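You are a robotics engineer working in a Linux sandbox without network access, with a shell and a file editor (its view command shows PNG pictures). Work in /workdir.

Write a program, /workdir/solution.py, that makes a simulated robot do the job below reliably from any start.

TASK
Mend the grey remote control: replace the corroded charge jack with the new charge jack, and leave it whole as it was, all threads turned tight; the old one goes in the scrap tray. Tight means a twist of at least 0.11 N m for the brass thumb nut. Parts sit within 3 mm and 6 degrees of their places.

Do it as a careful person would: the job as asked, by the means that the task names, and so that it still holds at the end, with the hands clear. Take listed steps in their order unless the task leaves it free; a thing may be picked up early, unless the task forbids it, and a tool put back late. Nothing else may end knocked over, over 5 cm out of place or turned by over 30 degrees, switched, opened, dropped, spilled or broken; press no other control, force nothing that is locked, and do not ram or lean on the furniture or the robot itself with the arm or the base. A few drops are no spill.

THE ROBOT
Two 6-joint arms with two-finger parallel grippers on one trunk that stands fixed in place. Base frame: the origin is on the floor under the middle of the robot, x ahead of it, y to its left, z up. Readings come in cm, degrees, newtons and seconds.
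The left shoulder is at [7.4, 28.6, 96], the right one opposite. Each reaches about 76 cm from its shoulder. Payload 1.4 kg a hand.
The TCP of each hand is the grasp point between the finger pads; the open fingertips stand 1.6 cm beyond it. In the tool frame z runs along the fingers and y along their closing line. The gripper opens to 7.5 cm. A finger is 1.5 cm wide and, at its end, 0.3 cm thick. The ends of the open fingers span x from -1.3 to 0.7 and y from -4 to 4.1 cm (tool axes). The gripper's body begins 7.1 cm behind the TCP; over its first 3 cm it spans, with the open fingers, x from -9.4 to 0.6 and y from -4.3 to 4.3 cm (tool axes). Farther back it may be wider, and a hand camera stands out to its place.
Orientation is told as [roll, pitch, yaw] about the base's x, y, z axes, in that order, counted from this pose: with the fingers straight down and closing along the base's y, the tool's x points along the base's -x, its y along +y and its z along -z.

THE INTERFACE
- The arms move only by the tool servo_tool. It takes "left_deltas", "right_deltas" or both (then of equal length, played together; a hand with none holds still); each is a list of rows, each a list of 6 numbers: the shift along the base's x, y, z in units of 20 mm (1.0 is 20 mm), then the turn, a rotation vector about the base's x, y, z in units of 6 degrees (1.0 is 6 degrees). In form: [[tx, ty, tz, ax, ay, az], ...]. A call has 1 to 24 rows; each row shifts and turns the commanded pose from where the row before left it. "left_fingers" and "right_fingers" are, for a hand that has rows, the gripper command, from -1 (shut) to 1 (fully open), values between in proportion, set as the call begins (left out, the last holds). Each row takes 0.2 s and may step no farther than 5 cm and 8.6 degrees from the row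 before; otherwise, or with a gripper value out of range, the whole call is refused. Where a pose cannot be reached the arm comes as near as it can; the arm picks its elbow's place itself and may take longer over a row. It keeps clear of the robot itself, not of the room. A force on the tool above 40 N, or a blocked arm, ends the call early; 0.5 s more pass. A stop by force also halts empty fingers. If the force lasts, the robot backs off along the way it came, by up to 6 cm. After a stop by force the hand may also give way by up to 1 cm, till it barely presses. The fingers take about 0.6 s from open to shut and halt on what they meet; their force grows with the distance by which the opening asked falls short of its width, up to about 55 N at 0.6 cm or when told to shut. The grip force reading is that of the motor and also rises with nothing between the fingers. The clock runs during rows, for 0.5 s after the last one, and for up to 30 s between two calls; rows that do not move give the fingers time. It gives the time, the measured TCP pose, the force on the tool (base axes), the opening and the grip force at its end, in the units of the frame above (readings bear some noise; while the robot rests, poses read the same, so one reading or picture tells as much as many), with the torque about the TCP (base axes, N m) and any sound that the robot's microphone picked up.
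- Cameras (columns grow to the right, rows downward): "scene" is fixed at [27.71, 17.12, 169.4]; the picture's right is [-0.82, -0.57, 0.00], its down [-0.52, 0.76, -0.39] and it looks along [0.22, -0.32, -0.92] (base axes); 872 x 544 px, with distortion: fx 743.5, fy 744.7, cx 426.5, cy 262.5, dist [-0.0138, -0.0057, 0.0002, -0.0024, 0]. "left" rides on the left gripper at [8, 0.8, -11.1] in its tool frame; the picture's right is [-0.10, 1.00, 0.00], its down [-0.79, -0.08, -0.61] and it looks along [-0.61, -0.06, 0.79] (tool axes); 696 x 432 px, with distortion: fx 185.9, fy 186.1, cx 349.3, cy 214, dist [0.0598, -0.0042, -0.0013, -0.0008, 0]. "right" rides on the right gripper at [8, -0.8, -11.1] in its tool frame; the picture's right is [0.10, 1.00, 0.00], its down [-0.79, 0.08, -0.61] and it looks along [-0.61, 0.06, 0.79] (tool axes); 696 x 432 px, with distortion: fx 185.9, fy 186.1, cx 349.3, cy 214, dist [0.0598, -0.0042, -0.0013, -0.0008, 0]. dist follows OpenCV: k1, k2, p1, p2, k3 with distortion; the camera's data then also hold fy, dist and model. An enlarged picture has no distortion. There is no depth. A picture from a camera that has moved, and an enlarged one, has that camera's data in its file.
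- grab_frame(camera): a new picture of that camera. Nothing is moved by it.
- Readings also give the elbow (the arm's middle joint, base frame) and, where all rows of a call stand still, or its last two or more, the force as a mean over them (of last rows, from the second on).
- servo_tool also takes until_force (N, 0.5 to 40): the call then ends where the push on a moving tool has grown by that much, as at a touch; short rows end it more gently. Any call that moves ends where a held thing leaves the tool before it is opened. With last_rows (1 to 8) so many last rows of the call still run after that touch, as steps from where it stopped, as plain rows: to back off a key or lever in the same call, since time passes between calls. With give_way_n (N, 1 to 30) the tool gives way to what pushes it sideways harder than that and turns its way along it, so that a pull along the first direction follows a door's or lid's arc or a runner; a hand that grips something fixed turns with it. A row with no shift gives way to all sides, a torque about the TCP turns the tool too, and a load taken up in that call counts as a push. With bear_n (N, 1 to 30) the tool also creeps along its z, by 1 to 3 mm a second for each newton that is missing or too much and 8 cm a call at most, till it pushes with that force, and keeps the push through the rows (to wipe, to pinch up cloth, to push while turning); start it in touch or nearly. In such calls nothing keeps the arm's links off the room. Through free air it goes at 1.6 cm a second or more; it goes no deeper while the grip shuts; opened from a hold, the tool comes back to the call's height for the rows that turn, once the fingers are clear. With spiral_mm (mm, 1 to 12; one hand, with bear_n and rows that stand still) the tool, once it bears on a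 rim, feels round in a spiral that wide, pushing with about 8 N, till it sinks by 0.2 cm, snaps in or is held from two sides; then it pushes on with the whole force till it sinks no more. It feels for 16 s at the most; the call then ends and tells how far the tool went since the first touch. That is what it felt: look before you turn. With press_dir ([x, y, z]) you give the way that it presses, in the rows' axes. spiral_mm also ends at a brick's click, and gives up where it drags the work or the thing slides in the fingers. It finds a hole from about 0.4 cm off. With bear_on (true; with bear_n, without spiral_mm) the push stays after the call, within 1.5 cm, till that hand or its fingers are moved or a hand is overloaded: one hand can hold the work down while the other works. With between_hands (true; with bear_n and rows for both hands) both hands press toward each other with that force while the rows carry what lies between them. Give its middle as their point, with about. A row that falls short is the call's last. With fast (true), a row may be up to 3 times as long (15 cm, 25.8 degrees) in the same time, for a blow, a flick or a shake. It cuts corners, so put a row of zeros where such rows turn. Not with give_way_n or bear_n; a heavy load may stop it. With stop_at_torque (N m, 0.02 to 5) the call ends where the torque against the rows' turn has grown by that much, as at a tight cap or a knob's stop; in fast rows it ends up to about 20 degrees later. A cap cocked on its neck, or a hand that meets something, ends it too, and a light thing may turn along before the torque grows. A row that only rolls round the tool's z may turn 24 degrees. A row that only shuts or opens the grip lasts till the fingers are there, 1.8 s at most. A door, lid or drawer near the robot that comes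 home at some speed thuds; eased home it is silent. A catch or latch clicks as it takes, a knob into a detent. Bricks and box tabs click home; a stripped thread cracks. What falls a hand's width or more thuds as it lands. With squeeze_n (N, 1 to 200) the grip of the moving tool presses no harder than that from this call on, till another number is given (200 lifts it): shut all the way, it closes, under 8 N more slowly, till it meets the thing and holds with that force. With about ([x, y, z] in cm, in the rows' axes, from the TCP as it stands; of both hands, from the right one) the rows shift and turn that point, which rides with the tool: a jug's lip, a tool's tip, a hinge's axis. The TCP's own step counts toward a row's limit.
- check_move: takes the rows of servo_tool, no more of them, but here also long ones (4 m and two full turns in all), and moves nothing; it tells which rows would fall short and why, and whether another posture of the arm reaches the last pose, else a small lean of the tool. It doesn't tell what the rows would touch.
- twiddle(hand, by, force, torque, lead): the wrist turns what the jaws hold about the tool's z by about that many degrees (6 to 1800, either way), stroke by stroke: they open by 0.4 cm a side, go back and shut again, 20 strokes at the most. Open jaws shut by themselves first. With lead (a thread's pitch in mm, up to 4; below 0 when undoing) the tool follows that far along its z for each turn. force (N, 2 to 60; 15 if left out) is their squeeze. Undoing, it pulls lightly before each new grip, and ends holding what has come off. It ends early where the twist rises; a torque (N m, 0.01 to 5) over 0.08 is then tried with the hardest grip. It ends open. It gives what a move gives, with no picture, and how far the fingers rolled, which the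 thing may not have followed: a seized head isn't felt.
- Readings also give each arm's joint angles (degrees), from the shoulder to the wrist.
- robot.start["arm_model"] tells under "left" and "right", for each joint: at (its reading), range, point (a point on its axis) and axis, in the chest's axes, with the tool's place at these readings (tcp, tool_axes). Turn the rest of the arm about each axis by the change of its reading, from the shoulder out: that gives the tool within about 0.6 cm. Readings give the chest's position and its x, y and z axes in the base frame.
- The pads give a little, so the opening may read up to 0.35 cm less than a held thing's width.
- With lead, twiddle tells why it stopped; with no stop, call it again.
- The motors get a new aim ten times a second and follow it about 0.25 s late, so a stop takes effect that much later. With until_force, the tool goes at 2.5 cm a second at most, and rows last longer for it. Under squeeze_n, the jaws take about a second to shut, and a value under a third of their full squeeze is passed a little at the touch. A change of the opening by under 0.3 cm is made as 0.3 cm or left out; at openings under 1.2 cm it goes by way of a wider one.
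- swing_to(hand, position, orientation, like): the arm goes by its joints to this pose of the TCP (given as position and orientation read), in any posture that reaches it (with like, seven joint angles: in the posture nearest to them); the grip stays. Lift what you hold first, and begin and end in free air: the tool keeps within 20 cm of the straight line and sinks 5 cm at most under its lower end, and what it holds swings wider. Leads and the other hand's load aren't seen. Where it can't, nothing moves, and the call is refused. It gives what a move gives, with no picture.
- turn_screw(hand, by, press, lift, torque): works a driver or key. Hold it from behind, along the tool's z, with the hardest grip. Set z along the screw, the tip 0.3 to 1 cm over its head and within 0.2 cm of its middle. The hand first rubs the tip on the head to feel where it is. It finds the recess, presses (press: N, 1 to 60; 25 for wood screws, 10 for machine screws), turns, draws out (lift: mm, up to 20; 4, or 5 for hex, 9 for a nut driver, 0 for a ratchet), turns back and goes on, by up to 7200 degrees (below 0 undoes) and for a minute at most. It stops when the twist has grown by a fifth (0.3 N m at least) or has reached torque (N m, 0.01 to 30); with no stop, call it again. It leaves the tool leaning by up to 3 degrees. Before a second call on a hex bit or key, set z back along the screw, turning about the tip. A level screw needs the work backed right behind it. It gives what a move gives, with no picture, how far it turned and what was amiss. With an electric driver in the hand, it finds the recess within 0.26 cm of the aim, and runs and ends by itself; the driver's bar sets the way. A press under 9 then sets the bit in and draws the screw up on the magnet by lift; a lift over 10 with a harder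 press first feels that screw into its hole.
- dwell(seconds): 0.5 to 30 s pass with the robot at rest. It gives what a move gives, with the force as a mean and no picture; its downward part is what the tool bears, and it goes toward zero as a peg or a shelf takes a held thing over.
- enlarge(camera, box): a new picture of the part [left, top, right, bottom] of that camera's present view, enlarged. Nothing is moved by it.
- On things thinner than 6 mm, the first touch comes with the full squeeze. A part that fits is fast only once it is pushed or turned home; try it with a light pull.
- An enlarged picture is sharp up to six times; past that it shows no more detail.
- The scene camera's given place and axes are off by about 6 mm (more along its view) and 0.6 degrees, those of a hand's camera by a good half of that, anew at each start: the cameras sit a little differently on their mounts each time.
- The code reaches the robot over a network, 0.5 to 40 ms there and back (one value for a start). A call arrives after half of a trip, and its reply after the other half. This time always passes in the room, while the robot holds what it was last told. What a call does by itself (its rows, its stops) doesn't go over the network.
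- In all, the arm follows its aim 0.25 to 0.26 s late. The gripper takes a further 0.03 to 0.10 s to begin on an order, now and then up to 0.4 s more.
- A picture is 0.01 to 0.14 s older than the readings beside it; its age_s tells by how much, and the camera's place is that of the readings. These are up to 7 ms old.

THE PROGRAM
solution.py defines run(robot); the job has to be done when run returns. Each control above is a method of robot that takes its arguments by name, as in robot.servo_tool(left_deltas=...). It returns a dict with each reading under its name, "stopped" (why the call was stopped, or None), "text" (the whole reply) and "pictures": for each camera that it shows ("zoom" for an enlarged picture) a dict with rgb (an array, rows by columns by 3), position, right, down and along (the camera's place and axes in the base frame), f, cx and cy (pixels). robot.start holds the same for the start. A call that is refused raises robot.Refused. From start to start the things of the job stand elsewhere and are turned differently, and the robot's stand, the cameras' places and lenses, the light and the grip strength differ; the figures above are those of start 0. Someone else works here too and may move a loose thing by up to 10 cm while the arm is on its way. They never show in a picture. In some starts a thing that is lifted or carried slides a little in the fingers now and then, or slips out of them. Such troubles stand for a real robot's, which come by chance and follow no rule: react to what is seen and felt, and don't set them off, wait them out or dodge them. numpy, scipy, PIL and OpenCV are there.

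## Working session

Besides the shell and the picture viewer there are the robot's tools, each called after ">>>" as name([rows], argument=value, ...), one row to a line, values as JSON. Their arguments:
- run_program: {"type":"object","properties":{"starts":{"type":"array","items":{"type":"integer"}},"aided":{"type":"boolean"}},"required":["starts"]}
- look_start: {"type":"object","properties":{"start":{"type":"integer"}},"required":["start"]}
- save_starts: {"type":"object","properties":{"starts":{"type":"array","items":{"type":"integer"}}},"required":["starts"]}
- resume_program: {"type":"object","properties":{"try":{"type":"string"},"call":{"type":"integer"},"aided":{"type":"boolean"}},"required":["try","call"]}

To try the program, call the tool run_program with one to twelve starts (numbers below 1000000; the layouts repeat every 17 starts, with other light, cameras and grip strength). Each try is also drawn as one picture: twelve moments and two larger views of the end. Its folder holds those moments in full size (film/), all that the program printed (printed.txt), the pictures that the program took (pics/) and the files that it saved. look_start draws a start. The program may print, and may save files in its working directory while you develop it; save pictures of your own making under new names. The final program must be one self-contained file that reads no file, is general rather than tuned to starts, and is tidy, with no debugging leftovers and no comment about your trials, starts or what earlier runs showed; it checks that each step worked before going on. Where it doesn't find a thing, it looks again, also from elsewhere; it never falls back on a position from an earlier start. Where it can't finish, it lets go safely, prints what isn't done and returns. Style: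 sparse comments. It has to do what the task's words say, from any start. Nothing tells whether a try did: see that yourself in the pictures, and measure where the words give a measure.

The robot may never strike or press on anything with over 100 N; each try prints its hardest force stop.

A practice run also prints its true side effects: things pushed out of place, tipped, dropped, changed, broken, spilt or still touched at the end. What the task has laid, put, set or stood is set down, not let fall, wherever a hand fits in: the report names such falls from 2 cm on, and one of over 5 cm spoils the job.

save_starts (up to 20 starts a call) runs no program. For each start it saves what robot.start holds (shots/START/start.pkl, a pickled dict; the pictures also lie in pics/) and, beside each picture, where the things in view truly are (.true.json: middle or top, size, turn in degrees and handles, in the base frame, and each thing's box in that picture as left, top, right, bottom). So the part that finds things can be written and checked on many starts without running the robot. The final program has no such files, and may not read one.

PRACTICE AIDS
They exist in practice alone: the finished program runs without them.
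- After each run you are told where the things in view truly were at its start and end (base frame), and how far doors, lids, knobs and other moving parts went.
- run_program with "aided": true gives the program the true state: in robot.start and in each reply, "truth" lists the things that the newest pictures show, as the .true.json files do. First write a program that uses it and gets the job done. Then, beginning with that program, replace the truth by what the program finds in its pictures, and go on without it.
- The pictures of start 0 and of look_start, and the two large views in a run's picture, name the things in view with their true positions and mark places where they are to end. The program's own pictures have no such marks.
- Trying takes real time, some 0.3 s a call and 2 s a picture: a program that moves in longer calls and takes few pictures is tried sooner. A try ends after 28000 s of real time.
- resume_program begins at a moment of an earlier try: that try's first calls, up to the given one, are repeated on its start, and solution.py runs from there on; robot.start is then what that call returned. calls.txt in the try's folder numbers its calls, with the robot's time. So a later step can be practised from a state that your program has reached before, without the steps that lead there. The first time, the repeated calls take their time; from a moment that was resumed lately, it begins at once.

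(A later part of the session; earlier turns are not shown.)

```bash
cd /workdir && cat src/d_arm.py
```

```text
# ---------------------------------------------------------------- arms

class Chain:
    MOVING = [0, 1, 3, 4, 5, 6]

    def __init__(self, model, chest):
        self.start = np.radians(model["at"])[self.MOVING]
        self.points = np.array(model["point"])[self.MOVING] + chest
        axes = np.array(model["axis"])[self.MOVING]
        self.axes = axes / norm(axes, axis=1, keepdims=True)
        self.home = frame(np.add(model["tcp"], chest), model["tool_axes"])
        self.low, self.high = np.radians(model["range"])[self.MOVING].T + [[4 * DEG], [-4 * DEG]]
        self.low[2] = 30 * DEG  # the elbow stays well bent
        self.neutral = np.array([25, 35, 80, 60, 90, 0]) * DEG

    def forward(self, q):
        """Tool pose and its Jacobian."""
        T, points, axes = np.eye(4), [], []
        for point, axis, angle in zip(self.points, self.axes, q - self.start):
            points.append(apply(T, point))
            axes.append(T[:3, :3] @ axis)
            joint = pose(turn=axis * angle)
            joint[:3, 3] = point - joint[:3, :3] @ point
            T = T @ joint
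        T = T @ self.home
        return T, np.c_[np.cross(axes, T[:3, 3] - points), axes].T


def solve(forward, goal, q):
    """Joint angles at which forward gives the goal, or None."""
    for _ in range(30):
        T, J = forward(q)
        error = gap(T, goal)
        if abs(error).max() < 1e-5:
            return q
        step = np.linalg.lstsq(J, error, rcond=None)[0]
        q = q + step * min(1, 0.4 / abs(step).max())
        q[2] = max(q[2], 20 * DEG)
    return None


def eased(n):
    return np.r_[np.arange(1, n), n - 0.4, n - 0.1, n] / n


SAFE_HEIGHT = 11.5


class Arm:
    STIFFNESS = np.array([8000, 8000, 8000, 1000, 1000, 1000])  # N cm per radian
    JERK = np.array([0.14, 0.2, 0.3, 0.07, 0.05, 0.1]) * DEG  # scatter of a small move
    LAG = np.array([[0.6, 0.53, 0.88, 1.25, 1.1, 0.95], [0.6, 0.33, 1.1, 1.25, 1.1, 0.95]]) * DEG  # for each way
    LAG_PER_CM = np.outer([0.024, 0.043], [0, 1, 0, 0, 0, 0]) * DEG  # of reach
    SUBSETS = [np.array(s) for s in itertools.product((False, True), repeat=6) if any(s)]

    def __init__(self, robot, name):
        start = robot.start
        self.robot, self.name = robot, name
        self.side = 1 if name == "left" else -1
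        self.chain = Chain(start["arm_model"][name], start["chest position"])
        self.q, self.heard = self.chain.start, ""
        self.note(start)
        self.command = self.read
        self.wide = Shot(start["pictures"][name])
        self.mount = self.given_mount = inv(self.read) @ self.wide.given
        self.more_lag = np.zeros((2, 6))
        self.locate(np.eye(4))
        self.other = self.load = self.held = None
        self.aim = self.way = self.push = None

    def note(self, reply):
        get = lambda key: np.array(reply[f"{self.name}_{key}"], float)
        turn = Rotation.from_euler("xyz", get("orientation"), degrees=True).as_rotvec()
        self.read = pose(get("position"), turn) @ FINGERS_DOWN
        told = np.radians(get("joint angles"))[Chain.MOVING]
        exact = solve(self.chain.forward, self.read, told)
        self.q = told if exact is None else exact
        self.width, self.squeeze = float(get("grip_width")), float(get("grip_force"))
        self.force, self.torque = get("ft_force"), get("wrist_torque")
        self.heard += str(reply.get("heard") or "")
        self.reply = reply  # LOG
        return reply

    # Where the tool truly is: the readings, plus joint offsets learnt from pictures.

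    def locate(self, work):
        self.to_work = inv(work)
        self.bias = np.zeros(10)
        self.bias_doubt = np.diag(np.r_[np.full(6, 2 * DEG), 2, 2, 0.7, 5 * DEG] ** 2)
        self.trim = np.eye(4)
        self.fixes = []

    def modelled(self, q, bias):
        T, J = self.chain.forward(q + bias[:6])
        W = pose(bias[6:9], (0, 0, bias[9])) @ self.to_work
        return W @ T, np.r_[W[:3, :3] @ J[:3], W[:3, :3] @ J[3:]]

    def true(self, q):
        T, J = self.modelled(q, self.bias)
        return T @ self.trim, J

    @property
    def tool(self):
        return self.true(self.q)[0]

    @property
    def camera(self):
        return self.tool @ self.mount

    @property
    def empty(self):
        return not self.load or self.width < self.load.core.min() - 0.4

    def learn(self, q, camera):
        tool, before, P = camera @ inv(self.mount), self.bias, self.bias_doubt
        for _ in range(3):
            T = self.modelled(q, self.bias)[0]
            H = np.array([gap(T, self.modelled(q, self.bias + d)[0]) for d in 1e-4 * np.eye(10)]).T / 1e-4
            gain = P @ H.T @ inv(H @ P @ H.T + np.diag(spread(0.1, 0.25) ** 2))
            self.bias = before + gain @ (gap(T, tool) + H @ (self.bias - before))
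        drift = np.r_[np.full(6, 0.03 * DEG), 0.02, 0.02, 0, 0.03 * DEG]
        self.bias_doubt = P - gain @ H @ P + np.diag(drift ** 2)
        self.trim = inv(self.modelled(q, self.bias)[0]) @ tool
        self.fixes.append((q, camera))

    def zoom(self, points, masked=True):
        """An enlarged picture of these points, given in the tool's frame, with the hand at rest."""
        uv = np.clip(self.wide.pixels(apply(inv(self.mount), points)), 0, self.wide.size)
        half = np.maximum(np.ptp(uv, axis=0) / 2, self.wide.size / 12)
        middle = np.clip((uv.max(0) + uv.min(0)) / 2, half, self.wide.size - half)
        box = [int(v) for v in (*(middle - half), *(middle + half))]
        take = lambda: Shot(self.robot.enlarge(camera=self.name, box=box)["pictures"]["zoom"])
        shot = take()
        if norm(gap(self.read @ self.given_mount, shot.given)[:3]) > 0.08:
            LOG(self, "moving", gap(self.read @ self.given_mount, shot.given))
            self.note(self.robot.dwell(seconds=0.5))
            shot = take()
            self.given_mount = inv(self.read) @ shot.given
        if masked:
            self.mask(shot)
        return shot

    def mask(self, shot):
        for outline in finger_outlines(self.width):
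            shot.hide(apply(inv(self.mount), outline), hull=False)
        shot.hide(apply(inv(self.mount), corners((-9.4, -4.6, -13), (0.7, 4.6, -6.6))))

    def fix(self):
        """Find the tool's true pose from the remote's edges, if they are in view."""
        view, edges = inv(self.mount), carried(inv(self.tool), REMOTE_EDGES)
        self.wide.clear[:] = 1
        self.mask(self.wide)
        keep, uv, _ = self.wide.visible(carried(view, edges))
        near = edges[keep, 0][(abs(uv - self.wide.centre + (0, 30)) < (200, 130)).all(1)]
        if keep.sum() < 150 or self.camera[2, 3] < 12:
            return False
        for wide_search in (not self.fixes or len(near) < 170, True):
            if wide_search:
                shot = self.zoom(np.concatenate([edges[keep, 0] + c for c in corners((-3, -3, 0), (3, 3, 0))]))
                guesses = [pose((0, 0, z), (0, 0, a * DEG)) for z in range(-2, 3) for a in range(-12, 13, 3)]
                search = spread(3, 4), 0.25 * shot.f, guesses
            else:
                shot = self.zoom(np.concatenate([near + 0.5, near - 0.5]))
                search = spread(0.5, 0.5), 0.05 * shot.f
            if self.load:
                shot.hide(apply(view @ self.held, self.load.corners()))
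            D, share, count = shot.match(view, edges, *search)
            for _ in range(3 if wide_search else int(share < 0.65)):
                tilts = [raised(turned(D, (a * DEG, b * DEG, 0), apply(D, edges[:, 0].mean(0))), z / 6)
                         for a, b, z in itertools.product((-4, 0, 4), repeat=3)]
                again = shot.match(view, edges, search[0], 0.06 * shot.f, tilts)
                if again[1] > share + 0.02:
                    D, share, count = again
            LOG(self, "fix", gap(np.eye(4), D), share, count, shot)
            if share > 0.5 and count > (120 if self.fixes else 220):
                self.learn(self.q, self.tool @ inv(D) @ self.mount)
                return True
        return False

    def find_fingers(self):
        """Correct the camera's place on the hand from where it sees the open fingers."""
        shot = self.zoom(corners((-1, -5.5, -3), (1.5, 5.5, 2.5)), masked=False)
        guesses = [pose(self.mount[:3, 2] * d) for d in np.arange(-1.2, 1.3, 0.3)]
        D, share, _ = shot.match(inv(self.mount), finger_edges(self.width), spread(1, 0.15), 0.08 * shot.f, guesses)
        LOG(self, "fingers", gap(np.eye(4), D), share, _, shot)
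        if share > 0.6:
            self.mount, fixes = inv(D) @ self.mount, self.fixes
            self.locate(inv(self.to_work))
            for q, camera in fixes:
                self.learn(q, camera)
        return share > 0.6

    # Moving: every joint sticks until its command leads by that joint's lag.

    def posture(self, goal, q=None):
        q = solve(self.true, goal, self.chain.neutral if q is None else q)
        return q if q is not None and (q >= self.chain.low).all() and (q <= self.chain.high).all() else None

    def reaches(self, goal):
        """Whether the arm gets there without folding up on itself."""
        postures = (self.posture(raised(goal, height)) for height in (-1, 3))
        return all(q is not None and q[2] < 150 * DEG and q[3] > -70 * DEG for q in postures)

    def leant(self, T, degrees):
        """The pose with the wrist leant toward the shoulder."""
        tips = apply(T, TIPS)
        axis = np.cross(UP, apply(self.to_work, self.chain.points[0]) - tips)
        return turned(T, axis / norm(axis) * degrees * DEG, tips)

    def nearest(self, goal):
        """The goal, leant a little if the arm would have to stretch for it."""
        for degrees in range(15):
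            q = solve(self.true, self.leant(goal, degrees), self.q)
            if q is not None and q[2] > self.chain.low[2] - 2 * DEG:
                return self.leant(goal, degrees)
        return goal

    def above(self, T, height):
        """A posture with the fingertips over those of T, at this height or more."""
        T = raised(T, max(0, height - apply(T, TIPS)[2]))
        for share, degrees in itertools.product((0, 0.2, 0.5), (*range(0, 50, 6), -12, -24, -36)):
            q = self.posture(self.leant(turned(T, (0, 0, -share * yaw_of(T) * DEG), apply(T, TIPS)), degrees))
            if q is not None:
                return q
        raise Trouble(f"a place is out of the {self.name} arm's reach")

    def send(self, commands, opening=None, **options):
        rows = []
        longest = np.array([4.5, 8.2 * DEG]) * (3 if options.get("fast") else 1)
        for q in commands:
            T = self.chain.forward(q)[0]
            step = gap(self.command, T)
            n = int((norm(step.reshape(2, 3), axis=1) / longest).max()) + 1
            rows += [(step / n / spread(2, 6)).tolist()] * n
            self.command = T
        if opening is not None:
            options[f"{self.name}_fingers"] = float(np.clip(opening / 3.75 - 1, -1, 1))
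        rows = rows or [[0.0] * 6]
        for i in range(0, len(rows), 24):
            reply = self.note(self.robot.servo_tool(**{f"{self.name}_deltas": rows[i:i + 24]}, **options))
            why = reply["stopped"] or next((key for key in reply if "out of reach" in key), None)
            if why:
                LOG(self, "STOP", why, self.force, self.width, self.heard[-12:])
                for arm in (self, self.other):
                    arm.note(reply)
                    arm.command = arm.read
                    arm.anchor()
                raise (Jolt if "force" in why else Trouble)(f"the {self.name} arm stopped: {why}")

    def anchor(self):
        """Set the command outright, where the hand is: summed rows drift, and a stop loses it."""
        self.aim, T = None, self.chain.forward(self.at_ease(self.q))[0]
        angles = Rotation.from_matrix((T @ FINGERS_DOWN)[:3, :3]).as_euler("xyz", degrees=True)
        with contextlib.suppress(self.robot.Refused):
            before = self.read  # LOG
            self.note(self.robot.swing_to(hand=self.name, position=T[:3, 3].tolist(), orientation=angles.tolist(),
                                          like=np.insert(self.q / DEG, 2, 0).tolist()))
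            LOG(self, "anchor", gap(before, self.read), self.reply["stopped"] or "")
            self.command = T

    def lead(self, q, way):
        """The command's lead for joints going this way (-1 to 1 each)."""
        reach = norm((self.chain.forward(q)[0][:3, 3] - self.chain.points[0])[:2])
        lag = self.LAG + self.LAG_PER_CM * reach + self.more_lag
        return (lag[0] - lag[1]) / 2 + way * lag.mean(0)

    def at_ease(self, q):
        return q + self.lead(q, 0) + self.strain(q)

    def strain(self, q, force=(0, 0, 0), twist=0.0, point=TIPS):
        """The further lead that bears the load and exerts a force (N) and a twist (N m)."""
        T, J = self.true(q)
        force = np.add(force, (0, 0, self.load.weight if self.load else 0))
        torque = np.cross(T[:3, :3] @ point, force) + (0, 0, 100 * twist)
        return J.T @ np.r_[force, torque] / self.STIFFNESS

    def follow(self, path, learn=False, force=(0, 0, 0), **options):
        """Run through joint postures, then take the strain off the joints."""
        aim, ways, commands = self.q, [np.zeros(6)], []
        for q in path:
            going = (abs(q - aim) > self.JERK / 2) | ((q - aim) * ways[-1] > 0)
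            ways.append(np.where(going, np.sign(q - aim), ways[-1]))
            lead = self.lead(q, ways[-1]) + self.strain(q, force)
            if len(path) > 1 and not commands:
                commands.append(aim + lead)
            aim = np.where(going, q, aim)
            commands.append(aim + lead)
        before = self.q  # LOG
        self.aim, way = None, ways[-1]
        self.send(commands + commands[-1:] * 2 + [self.at_ease(aim)], **options)
        LOG(self, "DATA", before, path, commands[-1], way, learn)
        if learn:
            steady = (np.array(ways[-5:]) * way >= 0).all(0)
            short = np.clip(0.5 * (aim - self.q) * way, -0.2 * DEG, 0.2 * DEG) * steady
            self.more_lag = np.clip(self.more_lag + short * [way > 0, way < 0], -0.7 * DEG, 0.7 * DEG)

    def line_to(self, goal, step, q):
        """Postures along a straight line, slowing toward its end."""
        start = self.true(q)[0]
        way = gap(start, goal)
        n = int(max(norm(way[:3]) / step, norm(way[3:]) / (7 * DEG))) + 1
        path = []
        for share in eased(n):
            q = solve(self.true, advanced(start, way * share), q)
            if q is None:
                raise Trouble(f"a place is out of the {self.name} arm's reach")
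            path.append(q)
        return path

    def go(self, goal, step=1.5, **options):
        self.follow(self.line_to(self.nearest(goal), step, self.q), **options)
        LOG(self, "go", gap(self.tool, goal), self.heard[-12:])

    def travel(self, goal, height=SAFE_HEIGHT, **options):
        """Rise, cross over by the joints, and come down to the goal."""
        self.anchor()
        here, there = apply(self.tool, TIPS), apply(goal, TIPS)
        if norm((there - here)[:2]) < 1.2 and norm(gap(self.tool, goal)[3:]) < 10 * DEG:
            height = max(here[2], there[2])
        up, over = self.above(self.tool, height), self.above(goal, height)
        n = int(abs((over - up) / (np.array([4, 4, 5, 7, 7, 7]) * DEG)).max()) + 1
        path = self.line_to(self.true(up)[0], 1.5, self.q)
        for share in eased(n):
            q = up + (over - up) * share
            T = self.true(q)[0]
            path.append(q if apply(T, TIPS)[2] > height - 0.3 else self.above(T, height))
        if there[2] < height:
            path += self.line_to(self.true(self.above(goal, 0))[0], 1.5, over)
        self.follow(path, True, **options)
        LOG(self, "travel", gap(self.tool, goal), self.heard[-12:])

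    def drive(self, stages, point=TIPS):
        """Move in contact. A stage is a goal, the force to exert there and a number of rows."""
        if self.aim is None:
            self.aim, self.way, self.push = self.q, np.zeros(6), self.strain(self.q)
        commands = []
        for goal, force, rows in stages:
            q = self.line_to(goal, 5, self.aim)[-1]
            step, push = q - self.aim, self.strain(q, force, point=point)
            self.way = np.where(abs(step) > 0.15 * DEG, np.sign(step), self.way * (0, 1, 1, 0, 0, 0))
            commands += list(np.linspace(self.aim + self.push, q + push, rows + 1)[1:] + self.lead(q, self.way))
            self.aim, self.push = q, push
        self.send(commands + commands[-1:])
        LOG(self, "drive", gap(goal, self.tool), force, self.force, self.width, self.heard[-12:])

    def bears(self, stages, point=TIPS):
        """Drive where a part may give suddenly; false if the jolt stopped the move."""
        with contextlib.suppress(Jolt):
            self.drive(stages, point)
            return True
        return False

    def jacobian(self, point):
        T, J = self.true(self.q)
        J[:3] += np.cross(J[3:].T, T[:3, :3] @ point).T
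        return J

    def straight_pull(self):
        """A pull of 1 N upward, aimed so that the hand springs nearly straight up when it comes free."""
        J = self.jacobian(TIPS)[:3]
        force = np.linalg.solve(J / self.STIFFNESS @ J.T, UP)
        return force / force[2] * (0.7, 0.7, 1)

    def relax(self):
        self.aim = None
        self.send([self.at_ease(self.q)])

    def miss(self, goal, point):
        return gap(self.tool @ pose(point), goal @ pose(point))

    def nudge(self, goal, slack, point):
        """One small move, by those joints that give the best chance of ending within the slack."""
        A, wanted = self.jacobian(point) / slack[:, None], self.miss(goal, point) / slack
        options = []
        for moving in self.SUBSETS:
            step = np.zeros(6)
            B = A[:, moving]
            step[moving] = np.linalg.solve(B.T @ B + np.diag((0.03 * norm(B, axis=0)) ** 2), B.T @ wanted)
            step[abs(step) < self.JERK / 2] = 0
            scatter = np.hypot(norm(A * (step != 0) * (self.JERK + 0.03 * abs(step)), axis=1), 0.2)
            left = abs(A @ step - wanted)
            options.append(((log_ndtr((1 - left) / scatter) + log_ndtr((1 + left) / scatter)).sum(), step))
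        step = max(options, key=lambda option: option[0])[1]
        before = self.q  # LOG
        self.follow([self.q + step], True)
        LOG(self, "nudge", self.miss(goal, point), step / DEG, (self.q - before) / DEG)

    def settle(self, goal, slack, point=TIPS, tries=6):
        for _ in range(tries):
            if (abs(self.miss(goal, point)) < slack).all():
                return True
            self.nudge(goal, slack, point)
        return (abs(self.miss(goal, point)) < slack).all()

    def align(self, goal, slack, point=TIPS, looks=5):
        """Settle on the goal until a picture confirms it."""
        goal = self.nearest(goal)
        for _ in range(looks):
            self.fix()
            if (abs(self.miss(goal, point)) < slack).all():
                return True
            self.settle(goal, 0.8 * slack, point, 3)
        return False

    def grip(self, opening, **options):
        self.send([], opening, **options)
        LOG(self, "grip", self.width, self.squeeze, self.heard[-12:])
```

```bash
cd /workdir && cat src/a_geometry.py src/b_models.py; cat dev/show.py dev/story.py dev/drv.sh dev/ed.py
```

```text
"""Replace the charge jack of the grey remote control.

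Lengths are in cm. The work frame has its origin on the mat under the clamp's stud, with y
along the battery pack and z up. The arms' readings are too coarse for the fits, so each hand
camera finds its own pose from the remote's edges and the hands are steered by that.
"""
import contextlib
import itertools

import cv2
import numpy as np
from scipy.ndimage import gaussian_filter1d, median_filter
from scipy.spatial.transform import Rotation
from scipy.special import log_ndtr

DEG = np.pi / 180
FINGERS_DOWN = np.diag([-1.0, 1.0, -1.0, 1.0])
TIPS = np.array([0, 0, 1.6])
inv = np.linalg.inv
norm = np.linalg.norm


class Trouble(Exception):
    pass


class Jolt(Trouble):
    """A move was stopped by force."""


class NoRoom(Trouble):
    pass


# ---------------------------------------------------------------- poses

def pose(shift=(0, 0, 0), turn=(0, 0, 0)):
    T = np.eye(4)
    T[:3, :3] = cv2.Rodrigues(np.array(turn, float))[0]
    T[:3, 3] = shift
    return T


def frame(place, axes):
    return pose(place, Rotation.from_matrix(np.transpose(axes)).as_rotvec())


def turn_of(T):
    return Rotation.from_matrix(T[:3, :3]).as_rotvec()


def flat(x, y, z=0.0, yaw=0.0):
    return pose((x, y, z), (0, 0, yaw * DEG))


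def yaw_of(T):
    return np.arctan2(-T[0, 1], T[1, 1]) / DEG


def hand_at(x, y, z, yaw, pitch=0.0):
    """Tool pose with the fingertips at x, y, z; pitch below 0 leans the wrist toward the camera."""
    return flat(x, y, z, yaw) @ pose(turn=(0, pitch * DEG, 0)) @ FINGERS_DOWN @ pose(-TIPS)


def raised(T, height):
    return pose((0, 0, height)) @ T


def turned(T, turn, about):
    return pose(about, turn) @ pose(-np.asarray(about)) @ T


def apply(T, points):
    return np.asarray(points, float) @ T[:3, :3].T + T[:3, 3]


def gap(T, goal):
    """Shift and turn that take T to goal, in the outer frame's axes."""
    return np.r_[goal[:3, 3] - T[:3, 3], turn_of(goal @ inv(T))]


def advanced(T, step):
    moved = pose(turn=step[3:]) @ T
    moved[:3, 3] = T[:3, 3] + step[:3]
    return moved


def spread(shift, degrees):
    return np.r_[np.ones(3) * shift, np.ones(3) * degrees * DEG]


def corners(low, high):
    return np.array(list(itertools.product(*zip(low, high))), float)


# ---------------------------------------------------------------- shapes
# An edge sample holds: point, tangent, normal of the face it bounds, normal of a neighbouring
# face that must be turned away for it to show, and the colour mix that rises into the face.

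LIGHT, DARK, BLACK, GREEN = (0.33, 0.34, 0.33), (-0.33, -0.34, -0.33), (0.3, -0.15, -0.9), (-1, 2.2, -1.5)
WARM, RED, YELLOW, GOLD, WHITE = (1, 0, -0.5), (1, -1, 0), (0.5, 0.5, -1), (1, 0.3, -0.5), (0, 0, 1)
UP, DOWN, ANY = (0, 0, 1), (0, 0, -1), (0, 0, 0)


def line(a, b, colour, face=UP, away=ANY, step=0.15, margin=0.1):
    a, b = np.array(a, float), np.array(b, float)
    length = norm(b - a)
    along = (b - a) / length
    places = np.linspace(margin, length - margin, max(2, int((length - 2 * margin) / step)))
    return np.array([[a + s * along, along, face, away, colour] for s in places])


def patch(x0, x1, y0, y1, z, colour, **spacing):
    ring = [(x0, y0, z), (x1, y0, z), (x1, y1, z), (x0, y1, z)]
    return np.concatenate([line(ring[i - 1], ring[i], colour, **spacing) for i in range(4)])


def prism(ring, z0, z1, colour, **spacing):
    """The outline of an upright convex body."""
    low, high = (np.c_[ring, np.full(len(ring), z)] for z in (z0, z1))
    sides = np.cross(np.roll(low, -1, 0) - low, UP)
    sides /= norm(sides, axis=1, keepdims=True)
    runs = []
    for i in range(len(ring)):
        for a, b, left, right in ((high[i - 1], high[i], UP, sides[i - 1]),
                                  (low[i - 1], low[i], sides[i - 1], DOWN),
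                                  (low[i], high[i], sides[i - 1], sides[i])):
            runs += [line(a, b, colour, left, right, **spacing), line(b, a, colour, right, left, **spacing)]
    return np.concatenate(runs)


def block(low, high, colour, **spacing):
    (x0, y0, z0), (x1, y1, z1) = low, high
    return prism([(x0, y0), (x1, y0), (x1, y1), (x0, y1)], z0, z1, colour, **spacing)


def circle(radius, count):
    angles = np.arange(count) * 2 * np.pi / count
    return radius * np.c_[np.cos(angles), np.sin(angles)]


def disc(x, y, z, radius, colour, count=12):
    return np.array([[(x + radius * c, y + radius * s, z), (-s, c, 0), UP, ANY, colour]
                     for c, s in circle(1, count)])


def carried(T, edges):
    out = edges.copy()
    out[:, :4] = edges[:, :4] @ T[:3, :3].T
    out[:, 0] += T[:3, 3]
    return out


REMOTE_EDGES = np.concatenate([
    patch(-2.37, 12.53, -5.018, 13.369, 6.057, DARK, step=0.3, margin=1.0),
    block((2.31, 1.095, 6.73), (11.65, 7.165, 6.87), WARM, step=0.3, margin=0.05),
    patch(4.082, 6.483, 5.858, 6.765, 6.9, LIGHT),
    patch(4.065, 6.292, 5.262, 5.698, 6.9, LIGHT),
    patch(7.92, 8.477, 8.432, 10.886, 5.47, LIGHT, step=0.2),
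    patch(5.139, 5.671, 8.39, 10.743, 5.47, LIGHT, step=0.2),
    patch(7.922, 8.472, -2.639, -0.165, 5.47, LIGHT, step=0.2),
    patch(5.127, 5.671, -2.691, -0.308, 5.47, LIGHT, step=0.2)])

# One finger's outline as its camera sees it; y is counted from the pad.
FINGER = np.array([(-2.305, 0.025, -0.53), (-0.535, 0, 1.487), (0.503, 0.021, 1.578),
                   (0.6, 0.267, 1.6), (0.608, 0.763, -1.214), (0.65, 1.888, -3.966),
                   (0.7, 3.4, -7.3), (-9.4, 0.1, -7.3)])


def finger_outlines(width):
    return [(FINGER + (0, width / 2, 0)) * (1, side, 1) for side in (1, -1)]


def finger_edges(width):
    plus, minus = finger_outlines(width)
    runs = [*zip(plus[1:6], plus[:5]), *zip(minus[:5], minus[1:6])]
    return np.concatenate([line(a, b, DARK, (0.6, 0, -0.8), step=min(0.12, norm(b - a) / 15),
                                margin=max(0.08, 0.15 * norm(b - a))) for a, b in runs])


def hand_points(width):
    """Points on the outside of the hand, its camera and its wrist."""
    runs = [(outline[i - 1], outline[i], 0.6) for outline in finger_outlines(width) for i in range(len(FINGER))]
    for box in (((-9.4, -4.8, -12), (0.7, 4.8, -7.1)), ((0, -2.5, -14), (10, 2.5, -9.3)),
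                ((-8, -3.5, -25), (-0.8, 3.5, -12))):
        runs += [(a, b, 0.9) for a, b in itertools.combinations(corners(*box), 2) if (a != b).sum() == 1]
    return np.concatenate([np.linspace(a, b, int(norm(b - a) / step) + 2) for a, b, step in runs])


def clearance(points, boxes):
    least = np.inf
    for place, low, high in boxes:
        local = apply(inv(place), points)
        outside = np.maximum(np.subtract(low, local), local - high)
        least = min(least, (norm(np.maximum(outside, 0), axis=1) + np.minimum(outside.max(1), 0)).min())
    return least


BENCH_HEIGHT = 75.2
MAT, MAT_THICKNESS = np.array([(-9.4, -26.6), (20.6, 30.9)]), 1.2
REMOTE_BOXES = [(np.eye(4), *box) for box in (
    ((-2.65, -5.3, 0), (12.8, 13.65, 6.1)), ((1.9, -4, 6), (12, 12.3, 7.2)), ((2.3, 1, 7), (11.7, 7.2, 8.2)),
    ((12.8, -4, 1), (14.7, 12.5, 6)), ((-0.3, -0.3, 6), (0.3, 0.3, 8.3)),
    *(((x, y, 0), (x + 3, y + 3, 3.3)) for x in (-3.6, 10.75) for y in (-6.25, 11.6)))]
RAISED_CASE = np.eye(4), (-2.65, -5.3, 2.75), (12.8, 13.65, 6.1)  # it stands on four blocks
OPEN_SIDES = [(flat(-2.65, 4.2), 7), (flat(5.1, 13.65, 0, -90), 5.3), (flat(5.1, -5.3, 0, 90), 5.3)]
KEEP_OUT = [(np.eye(4), *box) for box in (
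    ((23, -60, 0), (60, 60, 35)), ((6, 37.5, 0), (60, 60, 5)), ((8, -60, 0), (60, -30, 7)))]
TRUNK = (-30, -22, 0), (14.8, 22, 130)  # in the base frame


def over_mat(place):
    """How far inside the mat's edge each of these places is."""
    place = np.asarray(place)[..., :2]
    return np.minimum(place - MAT[0], MAT[1] - place).min(-1)


UPRIGHT, SIDES, ENDS = (0, 0), [(0, 90), (0, -90)], [(90, 0), (-90, 0)]


class Part:
    """A loose thing. Its frame lies on its underside, turned like the work frame when it is seated.

    It is made of blocks, the first of which is gripped. A lie tells by how many degrees it
    is tipped about x and y.
    """

    def __init__(self, name, blocks, edges, falls=(), seat=None, hold=(0, 0.35), yaw=90, weight=0.0):
        self.name, self.hold, self.yaw, self.weight = name, hold, yaw, weight
        self.solid, self.drawing = np.concatenate([corners(*block) for block in blocks]), edges
        self.core = np.subtract(blocks[0][1], blocks[0][0])
        self.long = self.core[1] > 5
        self.lies = [UPRIGHT, *falls]
        self.seat = None if seat is None else pose(seat)
        self.pose = self.lost_at = None
        self.rolling = np.zeros(3)  # the axis about which it was last tipped
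        self.lay(UPRIGHT)

    def lay(self, lie):
        about_x, about_y = np.radians(lie)
        tipped = pose(turn=(about_x, 0, 0)) @ pose(turn=(0, about_y, 0)) @ pose((0, 0, -self.core[2] / 2))
        self.tipped = raised(tipped, -apply(tipped, self.solid)[:, 2].min())
        self.points, self.marked = apply(self.tipped, self.solid), carried(self.tipped, self.drawing)
        self.box = np.array([self.points.min(0), self.points.max(0)])
        self.size = self.box[1] - self.box[0]
        self.lie, self.tumbled = lie, lie != UPRIGHT
        self.righting = -np.sign((0, about_y, 0) if about_y else (about_x, 0, 0))
        self.round = "nut" in self.name and not self.tumbled
        # Marks that were out of sight may be on any face, so a tumbled part is followed by its outline.
        self.edges = self.marked[self.marked[:, 3].any(1)] if self.tumbled else self.marked

    def lose(self, place):
        self.pose, self.lost_at = None, place[:3, 3]

    def corners(self, margin=0.0):
        return corners(self.box[0] - margin, self.box[1] + margin)

    def across(self, grip):
        return self.core[0] if self.round else round(abs(grip[:3, 1] @ self.tipped[:3, :3]) @ self.core, 2)

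    def grip(self, pitch=-11, turn=0):
        """The tool's pose in the part's frame."""
        y, z = self.hold
        if self.tumbled:
            centre = apply(self.tipped, (0, y, self.core[2] / 2))
            depth = 0.8 - abs(self.tipped[2, [0, 2]]) @ self.core[[0, 2]] / 2 if self.long else 0.2
            return hand_at(*centre, self.yaw + turn, pitch) @ pose((0, 0, depth))
        if "jack" in self.name:  # the leaning fingers must pass the case's end wall
            y = min(0, 0.27 + 2.2 * np.tan(pitch * DEG)) * (turn == 0)
        return hand_at(0, y, z + 0.6 * abs(np.sin(pitch * DEG)), self.yaw + turn, pitch)

    def tipping(self, grip):
        """How to hold the tumbled part on the mat so that it settles on its next face, or None."""
        hand = hand_points(self.across(grip) + 0.6)
        for degrees in (90, 80, 70, 60) if self.long else (90, 80, 70):
            T = pose(turn=self.righting * degrees * DEG)
            T = raised(T, -apply(T, self.points)[:, 2].min())
            if (apply(T @ grip, hand)[:, 2] > np.where(hand[:, 2] > -7, -0.2, 0.3 if self.long else 1.2)).all():
                return T
        return None


def make_parts():
    nut = [prism(circle(0.88, 20), 0.03, 1.37, YELLOW, margin=0.07),
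           disc(0, 0, 1.4, 0.86, ANY, 20), disc(0, 0, 1.4, 0.31, DARK)]
    nut += [carried(pose((0, 0, 1.4), (np.pi, 0, 0)), edges) for edges in nut[1:]]
    base = block((-0.9, -2.8, 0), (0.9, 2.75, 1), RED, margin=0.3)
    tongue = block((-0.9, 2.35, 1.4), (0.9, 7, 1.75), RED, margin=0.2)
    clamp = [base[base[:, 0, 1] < 1.8], tongue[tongue[:, 0, 1] > 3],
             disc(0, -2, 1, 0.25, (-1, 0, 0)), disc(0, 0, 1, 0.3, (-1, 0, 0))]
    pack = [block((-1.38, -4.95, 0.05), (1.38, 4.95, 2.71), YELLOW, step=0.3, margin=0.5),
            patch(-0.807, 0.807, 0.52, 4.54, 2.81, WHITE, step=0.2)]
    jack_body, jack_fit = [((-0.75, -1.1, 0), (0.75, 1.1, 1.4))], ((0, 12.25, 3.3), (0, 0.6), -90)
    jack = lambda colour, step: block((-0.72, -1.075, 0), (0.72, 1.075, 1.33), colour, step=step, margin=0.2)
    marks = [patch(-0.645, 0.645, 0.63, 0.972, 1.4, LIGHT),
             *(patch(x - 0.1, x + 0.1, -0.975, -0.315, 1.4, GOLD, margin=0.06) for x in (-0.45, 0, 0.45))]
    tray = block((-3.45, -4.45, 0.1), (3.45, 4.45, 1.8), WARM, step=0.3, margin=0.9)
    return (Part("thumb nut", [((-0.9, -0.9, 0), (0.9, 0.9, 1.4))], np.concatenate(nut), SIDES[:1], (0, 0, 7.3)),
            Part("pack clamp", [((-0.9, -2.8, 0), (0.9, 2.75, 1)), ((-0.9, 2.35, 1.4), (0.9, 7, 1.75))],
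                 np.concatenate(clamp), [*SIDES, (8, 180)], (0, 0, 6.3), (0.8, 0.35)),
            Part("battery pack", [((-1.4, -5, 0), (1.4, 5, 2.8))], np.concatenate(pack), SIDES,
                 (0, 8.3, 4.9), (0, 1.3), -90, weight=2.0),
            Part("corroded jack", jack_body, jack(GREEN, 0.1), ENDS[:1], *jack_fit),
            Part("new jack", jack_body, np.concatenate([jack(BLACK, 0.25), *marks]), SIDES + ENDS, *jack_fit),
            Part("scrap tray", [((-3.5, -4.5, 0), (3.5, 4.5, 1.8))], tray))
# show.py RUN selector(python expr on n,tag,h) cols scale
import sys,glob; sys.path.insert(0,'/workdir/dev')
from mfit import *
def shots(run):
    f=open(sorted(glob.glob(f'/workdir/runs/{run}*/shots.pkl'),key=len)[0],'rb')
    while True:
        try: yield pickle.load(f)
        except Exception: return
def toshot(d):
    s=Shot(dict(rgb=cv2.imdecode(d['jpg'],1),f=d['f'],cx=d['centre'][0],cy=d['centre'][1],position=(0,0,0),right=(1,0,0),down=(0,1,0),along=(0,0,1))); s.clear=cv2.imdecode(d['clear'],0); s.view=inv(d['tool']@d['mount']); return s
def draw(d,marks=True):
    im=np.ascontiguousarray((255*(cv2.imdecode(d['jpg'],1)/255)**.75).astype(np.uint8)[...,::-1])
    if d['last'] and marks:
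        for u in d['last']['uv']: cv2.circle(im,(int(round(u[0])),int(round(u[1]))),1,(0,255,0),-1)
    cv2.putText(im,'%d %s %s %s'%(d['n'],d['h'][0],d['tag'],'%.2f'%d['last']['r'][1] if d['last'] else ''),(4,22),0,.8,(0,255,255),2); return im
if __name__=='__main__':
    D=[d for r in sys.argv[1].split(',') for d in shots(r) if eval(sys.argv[2],dict(d,share=d['last']['r'][1] if d['last'] else 0))]; print(len(D),[d['n'] for d in D])
    sheet([draw(d) for d in D[:24]],int(sys.argv[3]),sc=float(sys.argv[4]))
import sys,re,glob
f=glob.glob(f'/workdir/runs/{sys.argv[1]}/log.txt')[0]; a,b=int(sys.argv[2]),int(sys.argv[3])
L=[];n=0
for l in open(f):
    m=re.match(r'(\d+) ',l); n=int(m[1]) if m else n
    if a<=n<=b: L.append((n,l.rstrip()))
r1=lambda s:re.sub(r'-?\d+\.\d\d',lambda m:'%.1f'%float(m[0]),s)
i=0
while i<len(L):
    n,l=L[i]; i+=1
    if ' sight ' in l:
        g=[l]
        while i<len(L) and L[i][0]==n and ' sight ' in L[i][1]: g.append(L[i][1]); i+=1
        P=[re.search(r'\[(.*?)\] (\S+) (\S+) +(T\(.*?\))? ?(\(-?\d+, -?\d+\)) (\S+)',x) for x in g]
        m=max(P,key=lambda m:float(m[6])); p=m[1].split()
        if len(g)>1 and float(m[2])<0.5: continue
        print(n,l.split()[1],'R' if len(g)>1 else 's',r1(' '.join(p[:3])),'y%.0f'%float(p[5]),m[2],m[3],m[5],r1(m[4] or ''),[int(float(x[6])) for x in P] if len(g)>1 else '')
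    elif re.search('choose|TROU|STOP|load|under',l): print(r1(l)[:140])
#!/bin/bash
# drv.sh "args of dev_run"
cat > /workdir/solution.py <<EOT
import sys; sys.path.insert(0,'/workdir/dev')
from lib import *
def run(robot): dev_run(robot,$1)
EOT
def sub(path,*pairs):
    p='/workdir/src/'+path if '/' not in path else path; s=open(p).read()
    for a,b in zip(pairs[::2],pairs[1::2]):
        if isinstance(a,tuple):
            i=s.index(a[0]); j=s.index(a[1],i+1) if a[1] else len(s); s=s[:i]+b+s[j:]
        else:
            assert s.count(a)==1,(s.count(a),a); s=s.replace(a,b)
    open(p,'w').write(s)
```

```bash
cd /workdir && awk '$1>=328 && $1<=372' runs/065_start306/log.txt | grep -v DATA | cut -c1-200 | head -60; python dev/show.py 065_start306 "n in (335,337,339,360,362,364) and tag=='sight'" 3 0.6
```

```text
328 l drive [0.00 -0.00 -0.14 -0.24 -0.36 0.01] (0, 0, 0) [-0.30 -0.40 1.60] 1.41 snap
330 l grip 2.52 0.00 snap
331 l go [0.12 -0.02 -0.15 -0.01 -0.09 0.03] snap
331 l choose 5.75 0.76 [-0.57 23.11 3.19 15.48 -10.07 -62.93]
332 l anchor [-0.10 0.14 -0.21 0.24 0.36 -0.01] 
334 l travel [-0.09 0.05 -0.07 0.12 0.08 -0.09] snap
335 l sight battery pack [0.73 22.80 -0.43 -0.24 -3.23 30.19] 0.85 1.00 T(0.30 22.87 -0.00 y30 t0) (0, 0) 90.00
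336 l go [-0.02 -0.11 0.03 -0.02 -0.29 -0.03] snap
337 l sight battery pack [0.67 22.62 -0.31 -0.40 -4.27 29.99] 0.84 1.00 T(0.30 22.87 -0.00 y30 t0) (0, 0) 88.00
338 l go [0.03 -0.08 0.02 -0.05 -0.26 -0.02] snap
339 l sight battery pack [0.95 22.49 -0.57 -0.41 -6.95 29.93] 0.63 1.00 T(0.30 22.87 -0.00 y30 t0) (0, 0) 34.00
340 l nudge [-0.05 -0.01 -0.13 1.79 -1.96 -0.15] [0.00 0.40 0.00 -1.11 0.00 0.30] [0.01 0.26 -0.05 -0.99 0.00 0.10]
341 l nudge [0.00 -0.03 -0.12 1.77 -2.18 -0.12] [0.00 0.00 0.00 0.15 -0.23 0.00] [-0.03 0.01 -0.07 0.24 -0.13 -0.02]
342 l nudge [0.22 -0.17 0.47 1.27 -2.80 -0.06] [0.00 0.17 0.00 -0.19 0.00 0.00] [0.03 0.79 -0.03 0.03 0.01 -0.06]
343 l nudge [0.11 0.09 0.02 -1.13 -0.06 -0.34] [1.57 0.00 0.00 -0.64 4.28 0.55] [1.60 0.00 -0.04 -0.47 3.98 0.67]
344 l grip 3.18 30.30 snap
345 l grip 4.00 0.10 snap
348 l anchor [0.01 0.02 0.00 -0.00 -0.00 0.00] 
350 l travel [0.38 -0.25 0.07 5.87 10.38 0.15] snap
351 l fix [-0.22 0.06 0.02 -0.11 0.29 0.01] 0.86 398
353 l sight battery pack [0.35 22.88 -0.22 0.11 -0.19 29.64] 0.92 1.00  T(0.30 22.87 -0.00 y30 t0) (0, 0) 110.00
353 l sight battery pack [0.29 22.88 -0.11 -0.02 0.40 29.68] 0.92 1.00  T(0.30 22.87 -0.00 y30 t0) (0, 90) 62.00
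353 l sight battery pack [0.29 22.88 -0.11 0.02 -0.40 -150.32] 0.92 1.00 T(0.30 22.87 -0.00 y30 t0) (0, -90) 62.00
353 r choose 5.75 0.83 [0.14 22.40 3.41 -15.47 -10.72 122.56]
354 l anchor [0.02 -0.01 0.05 -0.01 -0.10 0.00] 
356 l travel [-0.02 -0.04 -0.16 -0.12 0.52 0.01] snap
357 r anchor [0.00 0.00 0.00 0.00 -0.00 -0.00] 
359 r travel [-0.07 -0.13 -0.32 -0.05 0.64 -0.37] pop
360 r sight battery pack [0.21 23.81 0.07 1.15 -2.34 29.68] 0.92 1.00 T(0.30 22.87 -0.00 y30 t0) (0, 0) 108.00
361 r go [0.00 0.03 -0.02 -0.17 -0.03 0.06] pop
362 r sight battery pack [0.15 24.26 -0.06 1.59 -4.10 30.00] 0.86 1.00 T(0.30 22.87 -0.00 y30 t0) (0, 0) 94.00
363 r go [-0.13 0.05 -0.12 -0.09 -0.02 0.25] pop
364 r sight battery pack [0.16 24.73 -0.27 2.11 -5.60 30.22] 0.74 1.00 T(0.30 22.87 -0.00 y30 t0) (0, 0) 62.00
365 r nudge [-0.12 0.18 -0.15 0.20 -1.49 -0.05] [0.00 0.43 0.00 -0.73 -1.35 -0.36] [-0.13 0.19 0.14 -0.64 -1.12 -0.29]
366 r nudge [-0.05 0.18 0.21 0.38 -1.75 -1.11] [0.00 0.16 0.00 0.00 -0.67 -0.96] [-0.09 0.42 -0.07 0.08 -0.50 -1.06]
367 r nudge [-0.10 -0.13 -0.49 -0.58 -1.51 -1.29] [0.00 -0.24 0.00 0.00 -0.44 0.00] [0.01 -0.80 0.09 -0.16 -0.52 0.04]
368 r nudge [-0.06 -0.13 -0.48 -0.52 -1.59 -1.31] [0.00 0.53 0.00 0.00 0.10 0.00] [0.03 0.05 -0.10 0.14 -0.01 0.01]
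369 r nudge [-0.07 -0.08 -0.37 -0.39 -1.61 -1.34] [0.00 0.51 0.00 0.00 0.18 0.00] [-0.02 0.12 0.00 0.00 0.05 -0.08]
370 r nudge [0.08 0.07 0.31 0.11 -2.08 -1.30] [0.00 0.39 0.00 0.00 0.05 0.00] [0.01 0.70 0.06 -0.08 0.02 0.05]
371 r grip 3.11 30.40 pop
372 r grip 4.00 0.10 pop
6 [335, 337, 339, 360, 362, 364]
```

```bash
cd /workdir && cat src/c_vision.py
```

```text
# ---------------------------------------------------------------- vision

class Shot:
    """A picture; points are given to it in the camera's frame."""

    def __init__(self, picture):
        self.rgb = np.asarray(picture["rgb"], np.float32)
        self.f = picture["f"]
        self.centre = np.array([picture["cx"], picture["cy"]])
        self.k1, self.k2 = picture.get("dist", (0, 0))[:2]
        self.given = frame(picture["position"], [picture[k] for k in ("right", "down", "along")])
        self.size = np.array(self.rgb.shape[1::-1])
        self.clear = np.ones(self.rgb.shape[:2], np.uint8)

    def pixels(self, points):
        ray = points[..., :2] / np.maximum(points[..., 2:], 0.05)
        r2 = np.minimum((ray ** 2).sum(-1, keepdims=True), 6)
        return self.f * ray * (1 + self.k1 * r2 + self.k2 * r2 ** 2) + self.centre

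    def hide(self, points, hull=True, border=2):
        outline = np.clip(self.pixels(points), -9000, 9000).round().astype(np.int32)
        outline = cv2.convexHull(outline) if hull else outline
        cv2.fillPoly(self.clear, [outline], 0)
        cv2.polylines(self.clear, [outline], True, 0, 2 * border)

    def shows(self, uv):
        inside = ((uv > 3) & (uv < self.size - 4)).all(-1)
        at = np.where(inside[..., None], uv, 0).round().astype(int)
        return inside & (self.clear[at[..., 1], at[..., 0]] > 0)

    @staticmethod
    def facing(edges):
        return ((edges[:, 2] * edges[:, 0]).sum(1) < 0) & ((edges[:, 3] * edges[:, 0]).sum(1) >= 0)

    def share_shown(self, edges):
        return self.visible(edges)[0].sum() / self.facing(edges).sum()

    def visible(self, edges):
        """The samples that should show, with their pixels and inward normals."""
        uv = self.pixels(edges[:, 0])
        keep = self.facing(edges) & self.shows(uv) & (edges[:, 0, 2] > 1)
        along = self.pixels(edges[keep, 0] + 0.01 * edges[keep, 1]) - uv[keep]
        along /= norm(along, axis=1, keepdims=True) + 1e-12
        return keep, uv[keep], along[:, ::-1] * (1, -1)

    def offsets(self, uv, normals, colours, reach):
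        """Distance along each normal to the nearest strong edge of the right colour."""
        s = np.arange(-reach - 2, reach + 2.01, 0.5)
        profile = 0
        for aside in (-1, 0, 1):
            start = uv + aside * normals[:, ::-1] * (1, -1)
            at = (start[:, None] + normals[:, None] * s[:, None]).astype(np.float32)
            profile = profile + cv2.remap(self.rgb, at[..., 0], at[..., 1], cv2.INTER_LINEAR,
                                          borderMode=cv2.BORDER_REPLICATE) / 3
        change = 2 * gaussian_filter1d(profile, 1.6, axis=1, order=1, mode="nearest")
        slope = np.where(colours.any(1)[:, None], np.einsum("nsc,nc->ns", change, colours), norm(change, axis=2) / 2)
        middle = slope[:, 1:-1]
        peak = (middle >= slope[:, :-2]) & (middle > slope[:, 2:]) & (abs(s[1:-1]) <= reach)
        score = np.where(peak, middle, 0) * np.exp(-0.5 * (s[1:-1] / reach) ** 2)
        rows, k = np.arange(len(uv)), score.argmax(1) + 1
        a, b, c = slope[rows, k - 1], slope[rows, k], slope[rows, k + 1]
        found = score.max(1) > 2.5
        return np.where(found, s[k] + 0.25 * (a - c) / np.minimum(a - 2 * b + c, -1e-6), 0), found

    def best_shifts(self, guesses, radius, coarse):
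        """For each set of edge samples: how well it matches at best, and that shift in pixels."""
        small = cv2.GaussianBlur(np.sqrt(self.rgb + 10), (0, 0), 0.9 * coarse)[::coarse, ::coarse]
        r = int(np.ceil(radius / coarse))
        slopes = np.pad(np.array(np.gradient(small, axis=(1, 0))), ((0, 0), (r, r + 1), (r, r + 1), (0, 0)))
        fields = {}
        for edges in guesses:
            keep, uv, normals = self.visible(edges)
            total = np.zeros((2 * r + 1, 2 * r + 1), np.float32)
            for (u, v), n, colour in zip((uv / coarse).round().astype(int), normals.astype(np.float32),
                                         map(tuple, edges[keep, 4])):
                if colour not in fields:
                    field = slopes @ np.float32(colour if any(colour) else LIGHT)
                    fields[colour] = field / (norm(field, axis=0) + 0.25)
                window = fields[colour][:, v:v + 2 * r + 1, u:u + 2 * r + 1]
                total += np.maximum(n[0] * window[0] + n[1] * window[1], 0 if any(colour) else -0.8) ** 2
            place = np.unravel_index(total.argmax(), total.shape)
            yield total.max() / (len(uv) + 10), (np.array(place[::-1]) - r) * float(coarse)

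    def fit(self, view, edges, doubt, shift, coarse):
        """Pull an edge model with the pose `view` onto the picture, starting `shift` pixels aside."""
        D, matched = np.eye(4), None
        for reach in [0, *(coarse * np.array([4, 3, 3, 2.5, 2, 1.5, 1, 1, 0.75]))]:
            T = view @ D
            seen = carried(T, edges)
            keep, uv, normals = self.visible(seen)
            if keep.sum() < 8:
                return D, 0.0, 0
            if reach:
                offset, found = self.offsets(uv, normals, seen[keep, 4], reach)
                weight = found / (1 + (offset / max(0.3 * coarse, reach / 3)) ** 2) ** 2
                matched = found & (abs(offset) < coarse / 2)
            else:
                offset, weight = normals @ shift, np.ones(len(uv))
            points = seen[keep, 0]
            pull = np.c_[normals, -(normals * points[:, :2]).sum(1) / points[:, 2]]
            pull = (pull * self.f / points[:, 2:]) @ T[:3, :3]
            J = np.c_[pull, np.cross(edges[keep, 0], pull)]
            weight = weight * (2 / coarse) ** 2
            step = np.linalg.solve(J.T @ (J * weight[:, None]) + np.diag(doubt ** -2.0),
                                   J.T @ (weight * offset) - gap(np.eye(4), D) / doubt ** 2)
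            D = D @ pose(step[:3], step[3:])
        return D, matched.mean(), matched.sum()

    def match(self, view, edges, doubt, radius, guesses=(np.eye(4),), coarse=2):
        """Correct the pose `view` of an edge model; doubt is its uncertainty in its own axes.

        Gives the correction, the share of the visible samples that match, and their number.
        """
        thinned = edges[::1 + self.visible(carried(view, edges))[0].sum() // 200]
        starts = zip(self.best_shifts([carried(view @ g, thinned) for g in guesses], radius, coarse), guesses)
        fits = []
        for (_, shift), guess in sorted(starts, key=lambda start: -start[0][0])[:4]:
            D, share, count = self.fit(view @ guess, edges, doubt, shift, coarse)
            fits.append((guess @ D, share, count))
        return max(fits, key=lambda found: found[1] * found[2] / (found[2] + 10))

    def colours(self, points):
        """The colours at these points, and whether each of them shows."""
        uv = self.pixels(points).astype(np.float32)
        smooth = cv2.GaussianBlur(self.rgb, (0, 0), 0.8)
        return cv2.remap(smooth, uv[..., 0], uv[..., 1], cv2.INTER_LINEAR), self.shows(uv) & (points[..., 2] > 1)


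def grid(low, high, z, step):
    x, y = np.meshgrid(*(np.arange(a, b, step) for a, b in zip(low, high)))
    return np.dstack([x, y, np.full(x.shape, z)])


def blobs(mask, places, thin=3):
    """The places of each connected patch of a mask."""
    mask = cv2.morphologyEx(mask.astype(np.uint8), cv2.MORPH_OPEN, np.ones((thin, thin), np.uint8))
    count, labels = cv2.connectedComponents(mask)
    return [places[labels == label] for label in range(1, count)]


def tints(rgb):
    """How much redder than green, and how much greener than blue, whatever the brightness."""
    logs = np.log(rgb + 8)
    return logs[..., 0] - logs[..., 1], logs[..., 1] - logs[..., 2]


def spot_remote(shot, height):
    """The work frame that best explains a red clamp, a yellow pack and a dark case on the blue mat."""
    step, half = 0.35, 17.5
    places = grid((5, -55), (85, 55), height + 7, step)
    rgb, shown = shot.colours(apply(inv(shot.given), places))
    (redder, greener), light = tints(rgb), rgb.max(-1) / np.percentile(shot.rgb.max(-1), 80)
    signs = [(redder > 0.3) & (greener < 0.45 * redder) & (light > 0.3),
             (greener > 0.5) & (redder < 0.45 * greener) & (light > 0.3),
             (redder + greener < -0.15) & (light > 0.25), light < 0.5]
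    middle, best = pose((5.1, 4.2, 0)), (-np.inf, None)
    for yaw in range(-180, 180, 4):
        local = apply(middle @ flat(0, 0, 0, -yaw), grid((-half, -half), (half, half), 0, step))
        within = lambda x, y, dx, dy: (abs(local[..., :2] - (x, y)) < (dx, dy)).all(-1) * np.float32(1)
        areas = (within(0, 2.1, 0.9, 4.9), within(0, 8.3, 1.4, 5),
                 within(5.1, 4.2, 12, 14) - within(5.1, 4.2, 8.5, 10.5), within(7.2, 4.2, 5.2, 9))
        score = np.prod([cv2.matchTemplate(np.float32(np.where(shown, sign, 0.1)), area / area.sum(), cv2.TM_CCORR)
                         + 0.02 for sign, area in zip(signs, areas)], axis=0)
        v, u = np.unravel_index(score.argmax(), score.shape)
        if score.max() ** 0.25 > best[0]:
            best = (score.max() ** 0.25, flat(*(places[v, u, :2] + half), height, yaw) @ inv(middle))
    return best
```

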